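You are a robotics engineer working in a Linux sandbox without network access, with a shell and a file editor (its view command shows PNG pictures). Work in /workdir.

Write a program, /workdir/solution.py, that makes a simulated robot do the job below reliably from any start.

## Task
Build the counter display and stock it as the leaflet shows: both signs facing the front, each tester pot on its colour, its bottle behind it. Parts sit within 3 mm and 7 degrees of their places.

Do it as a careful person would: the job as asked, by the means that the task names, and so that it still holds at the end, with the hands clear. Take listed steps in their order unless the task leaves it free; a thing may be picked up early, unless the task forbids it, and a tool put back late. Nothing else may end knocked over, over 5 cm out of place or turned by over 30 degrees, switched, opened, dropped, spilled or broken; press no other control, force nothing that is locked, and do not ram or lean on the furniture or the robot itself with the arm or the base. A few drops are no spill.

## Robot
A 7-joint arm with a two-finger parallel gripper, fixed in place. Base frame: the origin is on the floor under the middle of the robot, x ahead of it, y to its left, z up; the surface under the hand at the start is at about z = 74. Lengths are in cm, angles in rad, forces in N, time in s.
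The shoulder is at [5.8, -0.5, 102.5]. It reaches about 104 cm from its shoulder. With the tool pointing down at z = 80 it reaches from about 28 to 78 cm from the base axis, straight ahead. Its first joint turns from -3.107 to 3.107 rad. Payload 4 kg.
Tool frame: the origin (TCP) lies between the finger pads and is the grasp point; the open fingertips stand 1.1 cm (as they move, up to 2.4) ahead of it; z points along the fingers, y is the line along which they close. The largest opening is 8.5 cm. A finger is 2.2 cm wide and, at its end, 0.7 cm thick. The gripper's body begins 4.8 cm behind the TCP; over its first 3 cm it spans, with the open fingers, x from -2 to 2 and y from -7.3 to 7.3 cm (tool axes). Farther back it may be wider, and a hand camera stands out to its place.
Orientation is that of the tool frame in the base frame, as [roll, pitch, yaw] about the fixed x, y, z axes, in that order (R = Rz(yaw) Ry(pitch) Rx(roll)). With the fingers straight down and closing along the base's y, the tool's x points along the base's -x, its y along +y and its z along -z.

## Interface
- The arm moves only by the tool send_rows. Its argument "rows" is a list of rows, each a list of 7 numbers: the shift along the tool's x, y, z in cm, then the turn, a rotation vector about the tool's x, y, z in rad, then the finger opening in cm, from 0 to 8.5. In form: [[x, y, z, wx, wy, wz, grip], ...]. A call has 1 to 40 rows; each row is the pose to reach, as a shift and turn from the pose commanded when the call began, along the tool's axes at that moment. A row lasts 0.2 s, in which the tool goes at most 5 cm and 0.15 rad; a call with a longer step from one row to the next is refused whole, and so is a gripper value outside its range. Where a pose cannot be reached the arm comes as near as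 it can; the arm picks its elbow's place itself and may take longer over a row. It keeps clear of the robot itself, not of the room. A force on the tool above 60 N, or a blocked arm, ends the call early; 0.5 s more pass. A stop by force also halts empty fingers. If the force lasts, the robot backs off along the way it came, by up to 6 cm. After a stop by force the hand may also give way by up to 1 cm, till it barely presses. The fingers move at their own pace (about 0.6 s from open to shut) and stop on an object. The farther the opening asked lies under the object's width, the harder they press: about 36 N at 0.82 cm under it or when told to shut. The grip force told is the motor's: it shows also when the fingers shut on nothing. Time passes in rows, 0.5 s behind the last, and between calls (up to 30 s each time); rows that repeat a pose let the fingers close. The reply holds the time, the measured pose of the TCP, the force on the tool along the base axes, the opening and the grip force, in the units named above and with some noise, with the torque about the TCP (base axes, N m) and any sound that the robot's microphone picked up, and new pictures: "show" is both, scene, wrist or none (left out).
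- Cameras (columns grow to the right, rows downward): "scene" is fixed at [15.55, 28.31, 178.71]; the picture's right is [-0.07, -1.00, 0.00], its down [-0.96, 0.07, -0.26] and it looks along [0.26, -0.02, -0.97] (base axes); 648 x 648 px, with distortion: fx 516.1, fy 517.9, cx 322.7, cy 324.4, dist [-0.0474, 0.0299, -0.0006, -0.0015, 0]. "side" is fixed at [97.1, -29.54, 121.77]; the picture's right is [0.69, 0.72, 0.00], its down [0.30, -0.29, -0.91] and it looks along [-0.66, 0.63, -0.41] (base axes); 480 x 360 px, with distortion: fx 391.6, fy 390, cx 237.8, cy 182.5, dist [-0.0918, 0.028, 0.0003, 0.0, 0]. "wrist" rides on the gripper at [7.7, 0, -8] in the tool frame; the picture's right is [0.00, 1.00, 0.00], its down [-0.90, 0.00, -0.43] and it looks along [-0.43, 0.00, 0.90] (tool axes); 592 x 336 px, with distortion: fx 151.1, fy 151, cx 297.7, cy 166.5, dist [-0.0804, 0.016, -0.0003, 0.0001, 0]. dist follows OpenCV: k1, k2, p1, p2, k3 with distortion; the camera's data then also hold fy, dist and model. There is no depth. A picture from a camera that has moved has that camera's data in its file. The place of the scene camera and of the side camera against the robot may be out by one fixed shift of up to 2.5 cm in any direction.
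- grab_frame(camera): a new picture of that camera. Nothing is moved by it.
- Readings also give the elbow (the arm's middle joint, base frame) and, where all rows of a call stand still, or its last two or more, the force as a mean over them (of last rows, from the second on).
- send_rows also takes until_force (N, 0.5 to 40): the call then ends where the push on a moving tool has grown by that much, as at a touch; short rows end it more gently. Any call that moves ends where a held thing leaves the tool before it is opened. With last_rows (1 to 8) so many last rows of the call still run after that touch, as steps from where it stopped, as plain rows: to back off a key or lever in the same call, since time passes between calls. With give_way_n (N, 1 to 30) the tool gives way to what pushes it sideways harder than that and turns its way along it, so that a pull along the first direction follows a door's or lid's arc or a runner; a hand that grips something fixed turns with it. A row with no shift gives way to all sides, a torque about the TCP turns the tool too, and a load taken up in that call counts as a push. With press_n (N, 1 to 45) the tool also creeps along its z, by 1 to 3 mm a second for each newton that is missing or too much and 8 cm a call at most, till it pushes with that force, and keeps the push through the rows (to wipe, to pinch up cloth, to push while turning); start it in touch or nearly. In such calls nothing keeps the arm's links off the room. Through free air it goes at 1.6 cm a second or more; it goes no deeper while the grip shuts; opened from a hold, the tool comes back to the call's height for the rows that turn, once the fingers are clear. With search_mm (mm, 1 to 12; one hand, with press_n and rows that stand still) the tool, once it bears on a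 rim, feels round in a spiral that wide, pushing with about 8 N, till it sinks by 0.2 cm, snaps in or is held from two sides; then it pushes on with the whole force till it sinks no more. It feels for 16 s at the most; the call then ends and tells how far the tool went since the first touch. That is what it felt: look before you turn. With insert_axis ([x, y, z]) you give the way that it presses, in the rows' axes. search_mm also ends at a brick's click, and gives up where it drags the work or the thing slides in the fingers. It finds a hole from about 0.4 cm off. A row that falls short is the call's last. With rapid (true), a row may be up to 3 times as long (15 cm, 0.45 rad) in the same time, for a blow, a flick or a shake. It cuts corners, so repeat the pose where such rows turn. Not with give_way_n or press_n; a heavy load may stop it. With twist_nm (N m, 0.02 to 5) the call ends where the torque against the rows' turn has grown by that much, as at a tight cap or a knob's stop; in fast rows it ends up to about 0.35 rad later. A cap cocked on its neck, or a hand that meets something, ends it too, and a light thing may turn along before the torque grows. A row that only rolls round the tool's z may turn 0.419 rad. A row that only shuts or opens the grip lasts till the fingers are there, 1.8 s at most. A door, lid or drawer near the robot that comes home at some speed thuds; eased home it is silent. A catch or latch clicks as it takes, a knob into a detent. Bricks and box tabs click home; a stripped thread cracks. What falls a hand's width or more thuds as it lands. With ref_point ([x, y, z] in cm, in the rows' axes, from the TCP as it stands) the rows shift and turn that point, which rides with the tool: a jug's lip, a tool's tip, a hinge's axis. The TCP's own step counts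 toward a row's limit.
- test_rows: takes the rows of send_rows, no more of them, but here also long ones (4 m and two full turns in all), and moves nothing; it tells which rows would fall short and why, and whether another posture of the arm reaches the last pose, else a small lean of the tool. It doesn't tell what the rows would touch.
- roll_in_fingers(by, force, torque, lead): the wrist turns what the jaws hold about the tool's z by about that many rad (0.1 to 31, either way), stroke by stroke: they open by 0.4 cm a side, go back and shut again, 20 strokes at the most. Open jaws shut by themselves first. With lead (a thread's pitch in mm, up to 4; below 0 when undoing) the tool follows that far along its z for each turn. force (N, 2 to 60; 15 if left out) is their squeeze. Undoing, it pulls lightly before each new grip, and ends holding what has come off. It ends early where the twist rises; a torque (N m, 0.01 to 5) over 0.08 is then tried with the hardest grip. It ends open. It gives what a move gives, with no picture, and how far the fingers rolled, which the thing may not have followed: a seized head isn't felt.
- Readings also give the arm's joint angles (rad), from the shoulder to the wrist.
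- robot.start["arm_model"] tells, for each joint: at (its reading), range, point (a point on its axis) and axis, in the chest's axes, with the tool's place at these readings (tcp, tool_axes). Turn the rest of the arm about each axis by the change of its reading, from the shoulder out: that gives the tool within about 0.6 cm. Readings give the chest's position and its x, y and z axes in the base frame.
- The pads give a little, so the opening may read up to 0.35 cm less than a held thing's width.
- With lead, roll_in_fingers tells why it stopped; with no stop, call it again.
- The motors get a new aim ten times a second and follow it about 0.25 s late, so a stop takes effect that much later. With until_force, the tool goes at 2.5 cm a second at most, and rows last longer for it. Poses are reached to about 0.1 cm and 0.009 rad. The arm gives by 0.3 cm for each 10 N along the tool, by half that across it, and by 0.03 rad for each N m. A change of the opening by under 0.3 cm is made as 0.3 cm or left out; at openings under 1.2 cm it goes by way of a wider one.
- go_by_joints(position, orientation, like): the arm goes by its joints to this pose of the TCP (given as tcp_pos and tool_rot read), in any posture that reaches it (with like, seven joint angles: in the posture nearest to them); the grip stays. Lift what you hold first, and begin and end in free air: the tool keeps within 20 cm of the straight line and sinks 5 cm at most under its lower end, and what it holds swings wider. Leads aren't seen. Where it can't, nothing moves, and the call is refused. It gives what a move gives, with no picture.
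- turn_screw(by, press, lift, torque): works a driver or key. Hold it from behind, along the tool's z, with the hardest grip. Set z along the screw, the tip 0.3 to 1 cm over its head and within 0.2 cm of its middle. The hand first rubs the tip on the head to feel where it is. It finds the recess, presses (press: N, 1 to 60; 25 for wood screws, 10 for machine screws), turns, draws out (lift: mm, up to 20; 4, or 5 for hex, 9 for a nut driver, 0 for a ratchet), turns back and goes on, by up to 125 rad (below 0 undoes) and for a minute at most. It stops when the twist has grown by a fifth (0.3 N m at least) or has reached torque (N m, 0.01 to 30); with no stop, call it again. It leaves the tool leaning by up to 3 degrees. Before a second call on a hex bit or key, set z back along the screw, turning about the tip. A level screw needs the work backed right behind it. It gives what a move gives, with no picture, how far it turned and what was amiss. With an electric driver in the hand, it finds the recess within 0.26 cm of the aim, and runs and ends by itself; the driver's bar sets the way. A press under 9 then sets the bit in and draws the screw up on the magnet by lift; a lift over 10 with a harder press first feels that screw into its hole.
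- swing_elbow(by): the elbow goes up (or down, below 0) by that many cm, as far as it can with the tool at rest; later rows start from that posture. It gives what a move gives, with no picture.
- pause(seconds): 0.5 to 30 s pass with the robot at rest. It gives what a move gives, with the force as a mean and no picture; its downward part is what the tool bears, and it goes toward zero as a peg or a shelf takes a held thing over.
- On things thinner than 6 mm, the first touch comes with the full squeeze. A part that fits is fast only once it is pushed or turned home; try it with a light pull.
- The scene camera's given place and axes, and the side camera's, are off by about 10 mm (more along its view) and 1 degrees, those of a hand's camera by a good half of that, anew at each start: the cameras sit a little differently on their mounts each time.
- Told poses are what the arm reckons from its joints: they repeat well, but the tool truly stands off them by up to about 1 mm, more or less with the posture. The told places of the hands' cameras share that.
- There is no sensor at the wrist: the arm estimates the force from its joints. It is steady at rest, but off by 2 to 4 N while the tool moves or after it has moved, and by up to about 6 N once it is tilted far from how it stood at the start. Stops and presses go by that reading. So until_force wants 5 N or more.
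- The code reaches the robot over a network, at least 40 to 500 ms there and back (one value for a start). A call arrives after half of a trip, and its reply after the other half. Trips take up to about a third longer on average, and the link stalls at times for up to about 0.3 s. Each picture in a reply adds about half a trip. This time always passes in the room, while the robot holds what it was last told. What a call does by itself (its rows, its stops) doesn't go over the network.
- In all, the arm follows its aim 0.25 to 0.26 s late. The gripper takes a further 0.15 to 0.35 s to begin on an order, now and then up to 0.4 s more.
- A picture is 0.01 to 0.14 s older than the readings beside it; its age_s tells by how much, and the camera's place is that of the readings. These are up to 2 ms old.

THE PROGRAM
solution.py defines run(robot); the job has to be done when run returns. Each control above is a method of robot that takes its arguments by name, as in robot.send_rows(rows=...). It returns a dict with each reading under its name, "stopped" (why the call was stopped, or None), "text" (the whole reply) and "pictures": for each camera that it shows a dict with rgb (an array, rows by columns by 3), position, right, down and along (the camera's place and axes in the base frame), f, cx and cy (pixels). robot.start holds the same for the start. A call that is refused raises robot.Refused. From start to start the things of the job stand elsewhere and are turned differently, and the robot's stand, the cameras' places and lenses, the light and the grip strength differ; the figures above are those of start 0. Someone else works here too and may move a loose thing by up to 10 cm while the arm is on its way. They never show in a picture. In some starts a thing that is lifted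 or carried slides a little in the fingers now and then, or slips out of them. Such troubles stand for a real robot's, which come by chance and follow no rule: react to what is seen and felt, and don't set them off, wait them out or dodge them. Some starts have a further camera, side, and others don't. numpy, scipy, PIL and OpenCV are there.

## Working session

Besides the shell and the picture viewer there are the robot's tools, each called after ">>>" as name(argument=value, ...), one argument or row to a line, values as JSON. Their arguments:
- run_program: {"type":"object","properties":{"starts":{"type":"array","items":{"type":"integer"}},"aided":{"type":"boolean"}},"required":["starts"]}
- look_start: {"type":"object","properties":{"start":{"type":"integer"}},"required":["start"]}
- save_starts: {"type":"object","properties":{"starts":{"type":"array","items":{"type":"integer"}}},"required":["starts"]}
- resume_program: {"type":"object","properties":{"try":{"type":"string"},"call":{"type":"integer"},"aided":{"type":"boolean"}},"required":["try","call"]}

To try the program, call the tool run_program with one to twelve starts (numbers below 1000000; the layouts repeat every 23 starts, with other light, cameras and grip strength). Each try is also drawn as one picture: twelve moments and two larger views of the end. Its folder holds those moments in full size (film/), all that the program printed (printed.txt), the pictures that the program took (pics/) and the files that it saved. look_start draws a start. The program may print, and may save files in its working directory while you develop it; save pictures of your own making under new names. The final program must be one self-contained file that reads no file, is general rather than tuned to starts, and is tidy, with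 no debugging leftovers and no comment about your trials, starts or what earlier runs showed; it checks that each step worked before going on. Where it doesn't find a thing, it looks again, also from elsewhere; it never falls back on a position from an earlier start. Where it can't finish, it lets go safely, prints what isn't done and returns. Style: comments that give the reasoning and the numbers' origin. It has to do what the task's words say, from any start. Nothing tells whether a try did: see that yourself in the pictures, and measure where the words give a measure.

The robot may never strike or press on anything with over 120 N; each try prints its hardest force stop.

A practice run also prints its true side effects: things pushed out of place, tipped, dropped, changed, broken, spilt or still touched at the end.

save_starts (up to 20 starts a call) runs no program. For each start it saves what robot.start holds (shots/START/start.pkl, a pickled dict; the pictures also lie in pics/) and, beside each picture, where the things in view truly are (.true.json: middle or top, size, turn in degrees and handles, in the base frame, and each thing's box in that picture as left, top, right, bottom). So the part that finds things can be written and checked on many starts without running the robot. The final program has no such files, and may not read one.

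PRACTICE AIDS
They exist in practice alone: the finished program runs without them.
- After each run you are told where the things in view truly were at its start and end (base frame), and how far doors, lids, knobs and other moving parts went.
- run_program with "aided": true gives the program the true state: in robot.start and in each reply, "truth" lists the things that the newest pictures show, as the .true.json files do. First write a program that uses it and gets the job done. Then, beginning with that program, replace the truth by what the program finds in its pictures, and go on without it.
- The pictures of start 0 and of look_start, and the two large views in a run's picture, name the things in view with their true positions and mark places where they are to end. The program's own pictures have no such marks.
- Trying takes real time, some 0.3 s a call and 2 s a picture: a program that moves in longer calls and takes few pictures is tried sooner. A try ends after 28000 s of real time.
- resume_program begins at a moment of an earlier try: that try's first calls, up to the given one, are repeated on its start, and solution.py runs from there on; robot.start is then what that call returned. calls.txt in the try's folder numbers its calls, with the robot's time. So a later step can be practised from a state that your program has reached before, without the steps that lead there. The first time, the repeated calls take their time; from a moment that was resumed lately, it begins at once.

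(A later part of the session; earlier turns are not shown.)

```bash
cd /workdir/dev && ls -la && wc -l p*.py && cat build.sh lg.sh && cat p0_debug.py p1_geom.py
```

```text
total 19496
drwxr-xr-x 2 agent agent     4096 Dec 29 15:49 .
drwxr-xr-x 8 agent agent     4096 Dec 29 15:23 ..
-rw-r--r-- 1 agent agent      471 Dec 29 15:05 ba0.pkl
-rw-r--r-- 1 agent agent     4728 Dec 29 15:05 ba0.py
-rw-r--r-- 1 agent agent      564 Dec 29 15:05 ba1.py
-rwxr-xr-x 1 agent agent      373 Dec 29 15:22 build.sh
-rw-r--r-- 1 agent agent     3165 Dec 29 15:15 cal.pkl
-rw-r--r-- 1 agent agent 19826585 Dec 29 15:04 explore0.pkl
-rwxr-xr-x 1 agent agent      131 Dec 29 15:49 lg.sh
-rw-r--r-- 1 agent agent     2644 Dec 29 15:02 lib0.py
-rw-r--r-- 1 agent agent     2091 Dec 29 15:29 p0_debug.py
-rw-r--r-- 1 agent agent    11285 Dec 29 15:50 p1_geom.py
-rw-r--r-- 1 agent agent    11887 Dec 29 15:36 p2_vision.py
-rw-r--r-- 1 agent agent     4978 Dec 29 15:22 p3_arm.py
-rw-r--r-- 1 agent agent    23284 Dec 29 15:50 p4_job.py
-rw-r--r-- 1 agent agent     1005 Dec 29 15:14 t_cal.py
-rw-r--r-- 1 agent agent     1176 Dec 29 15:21 t_common.py
-rw-r--r-- 1 agent agent     1770 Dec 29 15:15 t_det.py
-rw-r--r-- 1 agent agent     1267 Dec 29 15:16 t_ex0.py
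-rw-r--r-- 1 agent agent     1809 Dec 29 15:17 t_geo.py
-rw-r--r-- 1 agent agent     1201 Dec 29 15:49 t_run.py
-rw-r--r-- 1 agent agent      743 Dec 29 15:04 v0.py
-rw-r--r-- 1 agent agent        9 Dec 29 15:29 x_limit.py
   29 p0_debug.py
  260 p1_geom.py
  231 p2_vision.py
  105 p3_arm.py
  427 p4_job.py
 1052 total
#!/bin/bash
# build.sh        -> dev build (with logging);  build.sh final -> clean file
cd /workdir/dev
if [ "$1" = final ]; then cat p0_head.py p1_geom.py p2_vision.py p3_arm.py p4_job.py | grep -v '#D$' > ../solution.py
else cat p0_debug.py p1_geom.py p2_vision.py p3_arm.py p4_job.py $1 > ../solution.py; fi
python3 -m py_compile ../solution.py && wc -l ../solution.py
#!/bin/bash
# lg.sh run_dir pattern [width]
sed 's/  */ /g; s/\[ /[/g' /workdir/runs/$1/log.txt | grep -E "$2" | cut -c1-${3:-170}
import pickle as _pk, time as _tm
import numpy as _np
_np.set_printoptions(precision=3, suppress=True, linewidth=220)
_LOG = open("log.txt", "w"); _VIEWS = []; _STATE = dict(truth=[], n=0)
def note(*a):
    if a and a[0] == "rows":
        r = a[3]; _STATE["n"] += 1
        if r.get("truth"): _STATE["truth"] = r["truth"]
        a = ("   [%.0fs] rows" % r["clock"], a[1], " ".join("%s=%s" % kv for kv in a[2].items() if kv[0] != "insert_axis"), _np.array(r["tcp_pos"]), "F", _np.array(r["ft_force"]), "M", _np.array(r["wrist_torque"]), "w", r["width"], "ff", r["finger_force"],
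             "q", _np.round(r["joint angles"], 1), (r["stopped"] or "").replace("the force on the tool changed by as much as was asked; the commanded pose now lies on the row's line, as far along as the tool got", "TOUCH")[:200], _extra(r["text"]))
    print(*[round(float(v), 3) if isinstance(v, (float, _np.floating)) else v for v in a], file=_LOG, flush=True)
def _extra(text):
    skip = ("clock", "tcp_pos", "tool_rot", "ft_force", "wrist_torque", "width", "finger_force", "joint angles", "elbow", "chest", "picture", "stopped")
    skip += ("joints allow", "mean force")
    return " | ".join(l for l in text.splitlines() if l.strip() and not l.strip().startswith(skip) and "pics/" not in l)[:300]
def keep_view(view, arm):
    _VIEWS.append(dict(rgb=view.rgb.astype(_np.uint8), tool=view.carrier, width=arm.width, clock=arm.reply["clock"], truth=arm.reply.get("truth")))
    view.number = len(_VIEWS) - 1
    note("   view", view.number)
def dump(job):
    l = job.arm.lens
    _pk.dump(dict(views=_VIEWS, lens=l.__dict__, things=[(t.shape.name, t.place, t.hue, t.sunk) for t in job.things]), open("dump.pkl", "wb"))
def off_truth(thing, place=None):
    place = thing.place if place is None else place
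    c = place[:3, 3] + place[:3, 2] * thing.shape.height / 2
    T = [t for t in _STATE["truth"] if thing.shape.name in t["name"]]
    if not T: return ""
    t = min(T, key=lambda t: _np.linalg.norm(c - t["centre"]))
    return "truth-off %s tilt %s" % (_np.round(c - t["centre"], 2), t.get("tilt"))
import collections
import functools
import itertools

import cv2
import numpy as np
from scipy.ndimage import gaussian_filter1d, maximum_filter
from scipy.optimize import least_squares, linear_sum_assignment
from scipy.spatial.transform import Rotation

inv, norm = np.linalg.inv, np.linalg.norm
UP = np.array([0.0, 0.0, 1.0])


# ---------------------------------------------------------------- poses (4 x 4, cm)

def pose(at=(0, 0, 0), yaw=0.0, pitch=0.0, roll=0.0):
    T = np.eye(4)
    T[:3, :3] = Rotation.from_euler("xyz", [roll, pitch, yaw]).as_matrix()
    T[:3, 3] = at
    return T


def twist(v):
    """The pose for a shift v[:3] and a rotation vector v[3:6]."""
    T = pose(v[:3])
    T[:3, :3] = Rotation.from_rotvec(v[3:6]).as_matrix()
    return T


def untwist(T):
    return np.r_[T[:3, 3], Rotation.from_matrix(T[:3, :3]).as_rotvec()]


def apply(T, points):
    return np.asarray(points) @ T[:3, :3].T + T[:3, 3]


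def raised(T, dz):
    return pose((0, 0, dz)) @ T


def yaw_of(T):
    return np.arctan2(T[1, 0], T[0, 0])


def tilt_of(T):
    return np.arccos(np.clip(T[2, 2], -1, 1))


def wrap(angle):
    return (angle + np.pi) % (2 * np.pi) - np.pi


def unit(v):
    return v / np.maximum(norm(v, axis=-1, keepdims=True), 1e-9)


# ---------------------------------------------------------------- shapes

class Solid:
    """A box, or a cylinder about z, given by its middle and its size."""

    def __init__(self, middle, size, is_round=False):
        self.middle, self.half, self.is_round = np.array(middle, float), np.array(size) / 2, is_round

    def distance(self, points):
        """Signed distance of the points from the surface."""
        d = np.abs(points - self.middle)
        if self.is_round:
            d = np.stack([np.hypot(d[..., 0], d[..., 1]), d[..., 2]], -1) - self.half[1:]
        else:
            d = d - self.half
        return norm(np.maximum(d, 0), axis=-1) + np.minimum(d.max(-1), 0)

    def blocks(self, eye, points, grow=0.0, upto=1.0):
        """Which rays from the eye meet the solid within `upto` times the way to the points."""
        start, ray, half = eye - self.middle, points - eye + 1e-9, self.half + grow
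        a, b = (-half - start) / ray, (half - start) / ray
        enter, leave = np.minimum(a, b).max(-1), np.maximum(a, b).min(-1)
        if self.is_round:
            rr = (ray[..., :2] ** 2).sum(-1)
            nearest = -(ray[..., :2] @ start[:2]) / rr
            chord = nearest ** 2 - (start[:2] @ start[:2] - half[0] ** 2) / rr
            root = np.where(chord > 0, np.sqrt(np.abs(chord)), -1.0)
            enter, leave = np.maximum(enter, nearest - root), np.minimum(leave, nearest + root)
        return (0 < enter) & (enter < leave) & (enter < upto)

    def skin(self):
        """Points all over the surface, at most about a centimetre apart."""
        grid = np.stack(np.meshgrid(*(np.linspace(-1, 1, 2 + int(2 * h)) for h in self.half)), -1).reshape(-1, 3)
        grid = grid[np.abs(grid).max(1) > 0.999]
        if self.is_round:
            grid[:, :2] = unit(grid[:, :2]) * np.abs(grid[:, :2]).max(1, keepdims=True)
        return grid * self.half + self.middle

    def wires(self, eye):
        """Points and tangents of all lines that may form the outline seen from the eye."""
        points, tangents = [], []
        if self.is_round:
            toward = eye - self.middle
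            graze = np.arccos(min(1.0, self.half[0] / max(np.hypot(*toward[:2]), 1e-6)))
            for s in (-1, 1):
                ring = around(28)
                points.append(ring * self.half[0] + s * self.half[2] * UP)
                tangents.append(np.cross(UP, ring))
                a = np.arctan2(toward[1], toward[0]) + s * graze
                line = spread(2 * self.half[2])[:, None] * UP
                points.append(line + self.half[0] * np.array([np.cos(a), np.sin(a), 0]))
                tangents.append(np.tile(UP, (len(line), 1)))
        else:
            for k, s, t in itertools.product(range(3), (-1, 1), (-1, 1)):
                line = spread(2 * self.half[k])[:, None] * np.eye(3)[k]
                points.append(line + np.roll([0, s, t], k) * self.half)
                tangents.append(np.tile(np.eye(3)[k], (len(line), 1)))
        return np.vstack(points) + self.middle, np.vstack(tangents)


def spread(length):
    """Places along a line; they keep off its corners, which the lens's blur rounds."""
    n = int(np.clip(length / 0.3, 2, 28))
    return np.linspace(-1, 1, n) * max(length / 2 - 0.2, length / 8)


def around(n):
    a = np.arange(n) * 2 * np.pi / n
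    return np.stack([np.cos(a), np.sin(a), 0 * a], 1)


def rectangle(middle, width, height, sign, across=(0, 1, 0)):
    """Points on a rectangle, and at each the way from its brighter to its darker side."""
    x, y = np.array([1.0, 0, 0]), np.array(across, float)
    points, ways = [], []
    for s, (a, la, b, lb) in itertools.product((-1, 1), ((x, width, y, height), (y, height, x, width))):
        line = spread(la)[:, None] * a + s * b * lb / 2 + middle
        points.append(line)
        ways.append(np.tile(sign * s * b, (len(line), 1)))
    return np.vstack(points), np.vstack(ways)


def circle(middle, diameter, sign):
    return around(20) * diameter / 2 + middle, sign * around(20)


class Shape:
    """A part's model. Its origin is the middle of its underside, x runs along it, its front is -y.

    `rims` are lines of known contrast on the face whose normal is `face`; `holes` are cut out of
    the top; `period` is the turn about z after which the part is the same (0: any turn).
    """

    def __init__(self, name, solids, period, rims=(), face=UP, holes=(), outlined=True):
        self.name, self.solids, self.period = name, solids, period
        self.face, self.holes, self.outlined = np.array(face, float), holes, outlined
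        self.rims = [np.vstack([r[k] for r in rims] + [np.zeros((0, 3))]) for k in (0, 1)]
        self.top = max(solids, key=lambda s: s.middle[2] + s.half[2])
        self.height = self.top.middle[2] + self.top.half[2]
        self.half = np.max([s.half for s in solids], axis=0)

    def skin(self):
        points = np.vstack([s.skin() for s in self.solids])
        return points[self.distance(points) > -0.05]

    def blocks(self, eye, points, grow=0.0, upto=1.0):
        return np.any([s.blocks(eye, points, grow, upto) for s in self.solids], axis=0)

    def distance(self, points):
        return np.min([s.distance(points) for s in self.solids], axis=0)

    def edges(self, eye):
        """The edges seen from the eye: points, tangents, ways outward, and which are darker outward."""
        points, ways = self.rims
        facing = unit(eye - points) @ self.face > 0.25  # seen flatter, neighbouring rims run together
        points, ways = points[facing], ways[facing]
        tangents, signed = np.cross(self.face, ways), np.ones(len(points), bool)
        if self.outlined:
            p, t = (np.vstack(a) for a in zip(*(s.wires(eye) for s in self.solids)))
            out = unit(np.cross(t, p - eye))
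            plus, minus = (self.blocks(eye, p + s * 0.02 * out, upto=9) for s in (1, -1))
            out[plus] *= -1
            keep = plus != minus
            points, tangents = np.vstack([points, p[keep]]), np.vstack([tangents, t[keep]])
            ways, signed = np.vstack([ways, out[keep]]), np.r_[signed, np.zeros(keep.sum(), bool)]
        return points, tangents, ways, signed


# The kit's sizes, measured in close views of the hand camera. Each hole is about 0.06 cm wider
# than what goes into it.
PITCH, SLOT_X = 4.8, 12.8  # from well to well; from the middle to a side's slot
BASE_SLOT_Y, BASE_WELL_Y, BASE_GROOVE_Y = 4.3, -2.6, -6.3
STEP_WELL_Y, STEP_GROOVE_Y = -0.9, 1.8


def board(name, size, slot_y, well_y, well, groove_y, groove):
    top = size[2]
    holes = [Solid((s * SLOT_X, slot_y, top), (0.86, 3.66, 1)) for s in (-1, 1)]
    holes.append(Solid((0, groove_y, top), (*groove, 1)))
    holes += [Solid((i * PITCH, well_y, top), (well, well, 1), True) for i in range(-2, 3)]
    rims = [rectangle((0, 0, top), *size[:2], 1)]
    rims += [circle(h.middle, 2 * h.half[0], -1) if h.is_round else rectangle(h.middle, *2 * h.half[:2], -1)
             for h in holes]
    return Shape(name, [Solid((0, 0, top / 2), size)], 2 * np.pi, rims, holes=holes, outlined=False)


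def sign_board(name, size, margin):
    """A white board with a dark print on its front."""
    print_rim = rectangle((0, -size[1] / 2, size[2] / 2), size[0] - 2 * margin, size[2] - 2 * margin, -1, UP)
    return Shape(name, [Solid((0, 0, size[2] / 2), size)], 2 * np.pi, [print_rim], face=(0, -1, 0))


def drum(diameter, low, high):
    return Solid((0, 0, (low + high) / 2), (diameter, diameter, high - low), True)


BASE = board("base", (29, 15, 1.8), BASE_SLOT_Y, BASE_WELL_Y, 3.56, BASE_GROOVE_Y, (12.13, 0.48))
STEP = board("step", (28.6, 5.6, 1.4), 0, STEP_WELL_Y, 2.72, STEP_GROOVE_Y, (20.13, 0.56))
SIDE = Shape("side", [Solid((0, 0, 3.25), (5.4, 0.8, 4.5)), Solid((0, 0, 3.25), (3.56, 0.8, 6.5))], np.pi)
HEADER = sign_board("header board", (20, 0.5, 12.6), 0.05)
SIGN = sign_board("front sign", (12, 0.4, 2.9), 0.12)
POT = Shape("pot", [drum(3.4, 0, 3.2)], 0, [circle((0, 0, 3.2), 3.36, 1)])
BOTTLE = Shape("bottle", [drum(2.58, 0, 5.1), drum(2.1, 5.1, 7.2)], 0, [circle((0, 0, 7.2), 2.08, 1)])


def tip_ahead(opening):
    """How far the fingertips stand ahead of the TCP: 1.1 cm when open, 2.4 when shut, on a 5.75 cm link."""
    return 1.1 + np.sqrt(5.75 ** 2 - (opening / 2 - 0.55) ** 2) - 4.4


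@functools.lru_cache(None)
def hand_shape(opening):
    """The gripper in the tool frame, from its given sizes and its outline in the pictures."""
    tip, half = tip_ahead(opening), opening / 2
    solids = [Solid((0, 0, -8.5), (7.5, 7.5, 4), True), Solid((0, 0, -20), (8.4, 8.4, 20), True),
              Solid((-4.7, 0, -8.5), (2.2, 3.4, 4)), Solid((8.4, 0, -9.7), (3.8, 3.4, 3.6)),
              Solid((6.3, 0, -15), (4.6, 9.4, 3.4))]
    # Each finger hangs on two links, which swing out as it opens; small boxes follow them in y and z.
    swing = 0.7 - np.arcsin((half - 0.55) / 5.75) - 0.12
    knuckle = (3.06 + 3.17 * np.cos(swing), -9 + 3.17 * np.sin(swing))
    links = (((half + 0.8, tip - 5.1), (1.3, -8.4), 3.9), ((half + 2.5, tip - 5.7), knuckle, 2.7),
             ((half + 1.2, tip - 4.0), (half + 2.5, tip - 5.7), 1.6), (knuckle, (3.1, -9), 2.7))
    for s in (-1, 1):
        solids += [Solid((0, s * (half + 0.35), tip - 1.9), (2.2, 0.7, 3.8)),
                   Solid((0, s * (half + 1.0), tip - 2.4), (1.5, 0.7, 3.6))]
        for start, end, width in links:
            solids += [Solid((0, s * y, z), (width, 1.2, 1.2)) for y, z in np.linspace(start, end, 4, False)]
    return Shape("hand", solids, 2 * np.pi)


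class Thing:
    """A part in the room: its shape, where it was last seen and, for a tester, its hue.

    `sunk` is how much of its foot is hidden in a holder or a hole.
    """

    def __init__(self, shape, place=None, hue=None, sunk=0.0):
        self.shape, self.place, self.hue, self.sunk, self.host = shape, place, hue, sunk, None

    def distance(self, points):
        return self.shape.distance(apply(inv(self.place), points))
```

```bash
cd /workdir/dev && cat p2_vision.py
```

```text
# ---------------------------------------------------------------- seeing

class Lens:
    """A camera's told data and the corrections to them: mount (6), focal length, centre (2), bloom."""

    def __init__(self, picture, carrier):
        told = np.eye(4)
        told[:3] = np.stack([picture[k] for k in ("right", "down", "along", "position")], 1)
        self.told = inv(carrier) @ twist(untwist(told))
        self.focal = np.array([picture["f"], picture.get("fy", picture["f"])])
        self.centre = np.array([picture["cx"], picture["cy"]])
        self.dist = picture.get("dist", np.zeros(5))
        self.white = np.ones(3)
        self.correct(np.zeros(10))

    def correct(self, fix):
        self.fix, self.mount = fix, self.told @ twist(fix)

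    def project(self, points):
        """Pixels of points in the camera's frame; what is behind or far aside lands off the picture."""
        depth = np.maximum(points[..., 2], 1e-3)
        x, y = np.clip(points[..., 0] / depth, -3, 3), np.clip(points[..., 1] / depth, -3, 3)
        k1, k2, p1, p2, k3 = self.dist
        rr = x * x + y * y
        gain = 1 + rr * (k1 + rr * (k2 + rr * k3))
        bent = np.stack([x * gain + 2 * p1 * x * y + p2 * (rr + 2 * x * x),
                         y * gain + p1 * (rr + 2 * y * y) + 2 * p2 * x * y], -1)
        return bent * self.focal * (1 + self.fix[6]) + self.centre + self.fix[7:9]


class View:
    """A picture with the pose of what carries its camera, and what stood in front of it."""

    def __init__(self, picture, lens, carrier, screens):
        self.rgb, self.lens, self.carrier, self.screens = picture["rgb"].astype(np.float32), lens, carrier, screens

    @property
    def camera(self):
        return self.carrier @ self.lens.mount

    def project(self, points):
        return self.lens.project(apply(inv(self.camera), points))

    def sample(self, pixels):
        """Colours at a 2-d array of pixels, less the colour cast."""
        pixels = np.clip(pixels, -9, 9999).astype(np.float32)
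        return cv2.remap(self.rgb, pixels[..., 0], pixels[..., 1], cv2.INTER_CUBIC,
                         borderMode=cv2.BORDER_REPLICATE) / self.lens.white

    def sees(self, points, others=()):
        """Which points lie in the picture with neither the robot nor another thing in front."""
        pixels = self.project(points)
        free = ((pixels > 5) & (pixels < np.array(self.rgb.shape[1::-1]) - 6)).all(-1)
        for things, grow, upto in ((self.screens, 0.2, 1.0), (others, 0.06, 0.985)):
            for thing in things:
                back = inv(thing.place)
                free &= ~thing.shape.blocks(apply(back, self.camera[:3, 3]), apply(back, points), grow, upto)
        return free


class Match:
    """A shape's edges paired with the edges found within `reach` pixels of them in one view."""

    def __init__(self, view, thing, place, reach, others=()):
        points, tangents, ways, signed = thing.shape.edges(apply(inv(place), view.camera[:3, 3]))
        seen = view.sees(apply(place, points), others) & (points[:, 2] > thing.sunk - 0.01)
        self.view, self.points, self.expected = view, points[seen], int(seen.sum())
        self.found = self.normals = np.zeros((0, 2))
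        self.fall = np.zeros(0)
        if not self.expected:
            return
        at, along, out = (view.project(apply(place, self.points + 0.02 * d))
                          for d in (0, tangents[seen], ways[seen]))
        along = unit(along - at)
        normals = along[:, ::-1] * [1, -1]
        normals *= np.sign(((out - at) * normals).sum(1))[:, None]
        steps = np.arange(-reach - 1.5, reach + 1.51, 0.25)
        lines = at[:, None] + steps[:, None] * normals[:, None]
        profile = np.mean([view.sample(lines + k * along[:, None]) for k in (-0.8, 0, 0.8)], axis=0)
        slope = gaussian_filter1d(profile, 2, axis=1, order=1) * 4  # grey levels a pixel
        strength = norm(slope, axis=2)
        peak = (strength == maximum_filter(strength, (1, 3))) & (np.abs(steps) <= reach)
        peak &= ~(signed[seen, None] & (slope[..., 0] > 0))
        # Grain reaches about 4 levels a pixel. Among clear edges the nearest wins.
        merit = (peak & (strength > 6)) * np.minimum(strength, 25) * np.exp(-(steps / reach) ** 2)
        i = np.flatnonzero(merit.max(1) > 0)
        j = merit[i].argmax(1)
        a, b, c = (strength[i, j + k] for k in (-1, 0, 1))
        offset = steps[j] + 0.125 * (a - c) / np.minimum(a - 2 * b + c, -1e-6)
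        self.points, self.normals = self.points[i], normals[i]
        self.found = at[i] + offset[:, None] * self.normals
        self.fall = -slope[i, j].sum(1) / b / np.sqrt(3)  # 1 where it gets darker outward

    def misses(self, place):
        """Pixels from each found edge to the model's. Bright faces bloom a little over dark ones."""
        gap = ((self.view.project(apply(place, self.points)) - self.found) * self.normals).sum(1)
        return gap + self.view.lens.fix[9] * self.fall


FLAT = np.array([2, 2, 0.05, 0.003, 0.003, 0.3])  # how far a thing that stands level may be off, cm and rad


class Fit:
    """A shape's pose fitted to the edges in some views.

    `slack` is the doubt in the guess along and about the shape's own axes. `support` is the share
    of the edges due to be seen that were found in place; `doubt` is what is left of the slack.
    """

    def __init__(self, thing, guess, views, slack=FLAT, reaches=(5, 3, 2, 1.5), others=()):
        slack = np.array(slack, float) * [1, 1, 1, 1, 1, 1 if thing.shape.period else 1e-6]
        v = np.zeros(6)
        for reach in reaches:
            matches = [Match(view, thing, guess @ twist(v), reach, others) for view in views]
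            for scale in (reach / 2, reach / 4, reach / 5):
                miss, *moved = (np.concatenate([m.misses(place) for m in matches])
                                for place in [guess @ twist(v + d) for d in np.vstack([np.zeros(6), 1e-4 * np.eye(6)])])
                slopes = (np.array(moved) - miss) / 1e-4
                # Neighbouring points share their errors, so each counts as good to one pixel only.
                weighed = slopes / (1 + (miss / scale) ** 2)
                normal = weighed @ slopes.T + np.diag(slack ** -2)
                v = v - np.linalg.solve(normal, weighed @ miss + v / slack ** 2)
        self.place, self.doubt = guess @ twist(v), np.sqrt(np.diag(inv(normal)))
        self.expected = sum(m.expected for m in matches)
        self.count = int(sum((np.abs(m.misses(self.place)) < 0.7).sum() for m in matches))
        self.support = self.count / max(self.expected, 20 * len(views))


def calibrate(lens, sightings):
    """Corrects the lens so that all views agree on the level base; gives the base's pose.

    A sighting is a view with the base's pose as that view alone shows it. Views with the hand turned
    and leaning tell the mount's errors from the base's place.
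    """
    slack = np.array([1, 1, 1.5, 0.015, 0.015, 0.015, 0.004, 1.5, 1.5, 0.3, 9, 9, 3, 0.3])
    matches = [Match(view, Thing(BASE), seen, 2) for view, seen in sightings]
    guess = pose(sightings[0][1][:3, 3], yaw_of(sightings[0][1]))
    x = np.r_[lens.fix, np.zeros(4)]

    def settle(x):
        lens.correct(x[:10].copy())
        return guess @ pose(x[10:13], x[13])

    def misses(x):
        base = settle(x)
        return np.concatenate([m.misses(base) for m in matches] + [x / slack])

    for scale in (3, 0.5):
        x = least_squares(misses, x, loss="cauchy", f_scale=scale, x_scale=slack, max_nfev=12).x
        matches = [Match(view, Thing(BASE), settle(x), 1.5) for view, _ in sightings]
    return settle(x)


def hue_of(rgb):
    """The colour less its grey, as a complex number: its angle is the hue, its size the saturation."""
    r, g, b = rgb[..., 0], rgb[..., 1], rgb[..., 2]
    return (r - (g + b) / 2 + 0.866j * (g - b)) / (rgb.max(-1) + 30)


def likeness(thing, rgb):
    """A value that is higher on the thing's top than around it; 1 is a clear contrast."""
    if thing.hue is not None:
        turned = hue_of(rgb) * np.exp(-1j * thing.hue)
        return np.maximum(turned.real - 0.9 * np.abs(turned.imag), 0) / 0.04
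    if thing.shape.holes:
        return (2.5 * rgb[..., 0] - 1.5 * rgb[..., 2]) / 25  # wood: bright, and more red than blue
    return rgb.min(-1) / 15  # white


def candidates(thing, rest, views, middle, radius, count):
    """The likeliest poses, best first, of a thing that rests as `rest`, but for a shift and a turn about z.

    The views are laid onto a level cut through the thing, where they agree on that cut only; its
    outline is then compared with every place and turn.
    """
    shape = thing.shape
    cell, blur = (0.3, 1.3) if shape.holes else (0.2, 0.9)
    skin = apply(rest, shape.skin)
    low, high = skin[:, 2].min(), skin[:, 2].max() - 0.01
    # A bottle's pale cap alone is too faint; a tester on its side is widest at its axis.
    shares = (1,) if shape.period else (0.5,) if abs(rest[2, 2]) < 0.5 else (1, 0.8, 0.6) if shape is BOTTLE else (1,)

    def outline(picture):
        return cv2.GaussianBlur(picture, (0, 0), blur) - cv2.GaussianBlur(picture, (0, 0), 3 * blur)

    def plane(extent, z):
        line = np.arange(-int(extent / cell), int(extent / cell) + 1) * cell
        return np.stack([*np.meshgrid(line, line), np.full((len(line),) * 2, z)], -1)

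    size = norm(skin[:, :2], axis=1).max()
    total, weight = 0, 0.5 * len(shares)
    for share, view in itertools.product(shares, views):
        ground = plane(radius + size, low + share * (high - low)) + [middle[0], middle[1], 0]
        free = cv2.resize(view.sees(ground[::4, ::4]).astype(np.float32), ground.shape[:2])
        total = total + free * np.tanh(outline(likeness(thing, view.sample(view.project(ground)))))
        weight = weight + free
    evidence = (total / weight).astype(np.float32)
    cut = apply(inv(rest), plane(size + 1.5, low + shares[0] * (high - low)))
    inside = shape.distance(cut)
    for hole in shape.holes:
        inside = np.maximum(inside, -hole.distance(cut))
    stencil = outline(cv2.GaussianBlur((inside < 0).astype(np.float32), (0, 0), 0.5))
    stencil /= np.abs(stencil).sum()
    # Between two turns the ends move by 2 cells. A board's holes tell its front, a plate's outline does not.
    span = np.pi if shape.period and not shape.holes else 2 * np.pi if shape.holes or abs(rest[2, 2]) < 0.5 else 0
    yaws = np.arange(0, span + 1e-3, 2 * cell / size)
    best, best_yaw = np.full(evidence.shape, -1, np.float32), np.zeros(evidence.shape)
    for yaw in yaws:
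        turn = cv2.getRotationMatrix2D((len(stencil) // 2,) * 2, -np.degrees(yaw), 1)
        score = cv2.filter2D(evidence, -1, cv2.warpAffine(stencil, turn, stencil.shape), borderType=0)
        best_yaw[score > best] = yaw
        best = np.maximum(best, score)
    peaks = np.argwhere((best == maximum_filter(best, int(2 / cell))) & (best > 0.05))
    peaks = sorted(map(tuple, peaks), key=lambda k: -best[k])[:count]
    return [(pose((*ground[k][:2], 0), best_yaw[k]) @ rest, best[k]) for k in peaks]


def colour_at(points, views, others=()):
    """The median colour of these points over all views; black where none sees them."""
    colours = np.vstack([view.sample(view.project(points)[None])[0][view.sees(points, others)] for view in views])
    return np.median(colours, axis=0) if len(colours) else np.zeros(3)


def print_on(sign, view, others):
    """How strongly coloured the face is that the sign turns to the view, between its letters."""
    half = sign.shape.half
    face = apply(sign.place, [(x * half[0], 0, z * half[2]) for x in np.linspace(-0.9, 0.9, 19) for z in (1.1, 1.4, 1.7)])
    colours = view.sample(view.project(face)[None])[0][view.sees(face, others)]
    return np.percentile(np.abs(hue_of(colours)), 75) if len(colours) else 0.0
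```

```bash
cd /workdir/dev && cat p3_arm.py
```

```text
# ---------------------------------------------------------------- moving

def tool_pose(at, heading, lean=0.0, roll=0.0):
    """Fingers down, the camera's side toward `heading`; `lean` tips the wrist to the camera's side."""
    return pose(at, heading, lean, np.pi + roll)


def angles_of(tool):
    return Rotation.from_matrix(tool[:3, :3] * [1, -1, -1]).as_euler("ZYX")


class Arm:
    """Moves the tool to poses in the base frame and keeps the newest readings."""

    def __init__(self, robot):
        self.robot, self.held = robot, None
        self.read(robot.start)
        model = robot.start["arm_model"]
        joints = np.array(model["point"]) + robot.start["chest position"]
        self.shoulder = joints[1]
        self.wrist_back = norm(joints[5] - self.tool[:3, 3])
        # 2 cm short of the straight arm, where it would lose a direction to move in.
        self.stretch = norm(joints[3] - joints[1]) + norm(joints[5] - joints[3]) - 2
        self.grip = 8.5
        self.lens = Lens(robot.start["pictures"]["wrist"], self.tool)

    def read(self, reply):
        roll, pitch, yaw = reply["tool_rot"]
        self.tool, self.reply = pose(reply["tcp_pos"], yaw, pitch, roll), reply
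        self.width, self.force = reply["width"], np.array(reply["ft_force"])
        return reply

    def wrist(self, tool):
        return tool[:3, 3] - self.wrist_back * tool[:3, 2] - self.shoulder

    def bearing(self, tool):
        return np.arctan2(*self.wrist(tool)[1::-1])

    def winding(self, tool):
        """About what the last joint reads at this pose."""
        return wrap(angles_of(tool)[0] - self.bearing(tool))

    def overreach(self, tool):
        """How far the pose lies outside the arm's reach, measured level."""
        wrist = self.wrist(tool)
        return norm(wrist[:2]) - np.sqrt(max(self.stretch ** 2 - wrist[2] ** 2, 0))

    def within_reach(self, tool):
        return pose(-max(self.overreach(tool), 0) * unit(self.wrist(tool) * [1, 1, 0])) @ tool

    def path(self, goals, pace=4.0, eased=True):
        """Poses a row apart on straight lines through the goals; the last joint never passes its stop."""
        at, angles, poses = self.tool[:3, 3], angles_of(self.tool), []
        last_joint = self.reply["joint angles"][6]
        angles[0] = self.bearing(self.tool) + last_joint + wrap(self.winding(self.tool) - last_joint)
        for goal in goals:
            shift, turn = goal[:3, 3] - at, wrap(angles_of(goal) - angles)
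            if abs(angles[0] + turn[0] - self.bearing(goal)) > np.pi + 0.05:
                turn[0] = self.bearing(goal) + self.winding(goal) - angles[0]
            rows = max(norm(shift) / pace, norm(turn) / 0.125, 1)
            t = np.linspace(0, 1, 1 + int(np.ceil(rows + 2 * eased)))[1:]
            if eased and len(t) > 3:  # the first and last two rows are shorter, so nothing jerks in the grip
                t = np.cumsum(np.r_[1 / 3, 2 / 3, np.ones(len(t) - 4), 2 / 3, 1 / 3]) / (len(t) - 2)
            poses += [self.within_reach(tool_pose(at + k * shift, *(angles + k * turn))) for k in t]
            at, angles = at + shift, angles + turn
        return poses

    def follow(self, poses, grip=None, show="none", **options):
        """Sends the poses as rows. Tells whether they all ran."""
        self.grip = self.grip if grip is None else float(np.clip(grip, 0, 8.5))
        while poses:
            rows = []
            # A rotation vector jumps at half a turn, so a call ends before that.
            while poses and len(rows) < 40 and not (rows and norm(rows[-1][3:6]) > 2.8):
                rows.append([*untwist(inv(self.tool) @ poses[0]).tolist(), self.grip])
                poses = poses[1:]
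            self.read(self.robot.send_rows(rows=rows, show="none" if poses else show, **options))
            note("rows", len(rows), options, self.reply)  #D
            if self.reply["stopped"]:
                return False
        return True

    def move(self, *goals, pace=4.0, rest=2, **options):
        poses = self.path(goals, pace, "until_force" not in options)
        return self.follow(poses + poses[-1:] * rest, **options)

    def stay(self, rows, **options):
        return self.follow([self.tool] * rows, **options)

    def view(self):
        """The hand camera's picture of the last reply, or a new one."""
        pictures = self.reply["pictures"]
        if "wrist" not in (pictures or {}):
            pictures = self.robot.grab_frame(camera="wrist")["pictures"]
        view = View(pictures["wrist"], self.lens, self.tool, [Thing(hand_shape(round(self.width, 1)), self.tool)])
        keep_view(view, self)  #D
        return view

    def aimed(self, target, heading, lean, distance):
        """The tool's pose at which the camera looks at the target from that far."""
        turned = tool_pose((0, 0, 0), heading, lean)
        camera = turned @ self.lens.mount
        return pose(target - camera[:3, 3] - distance * camera[:3, 2]) @ turned
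```

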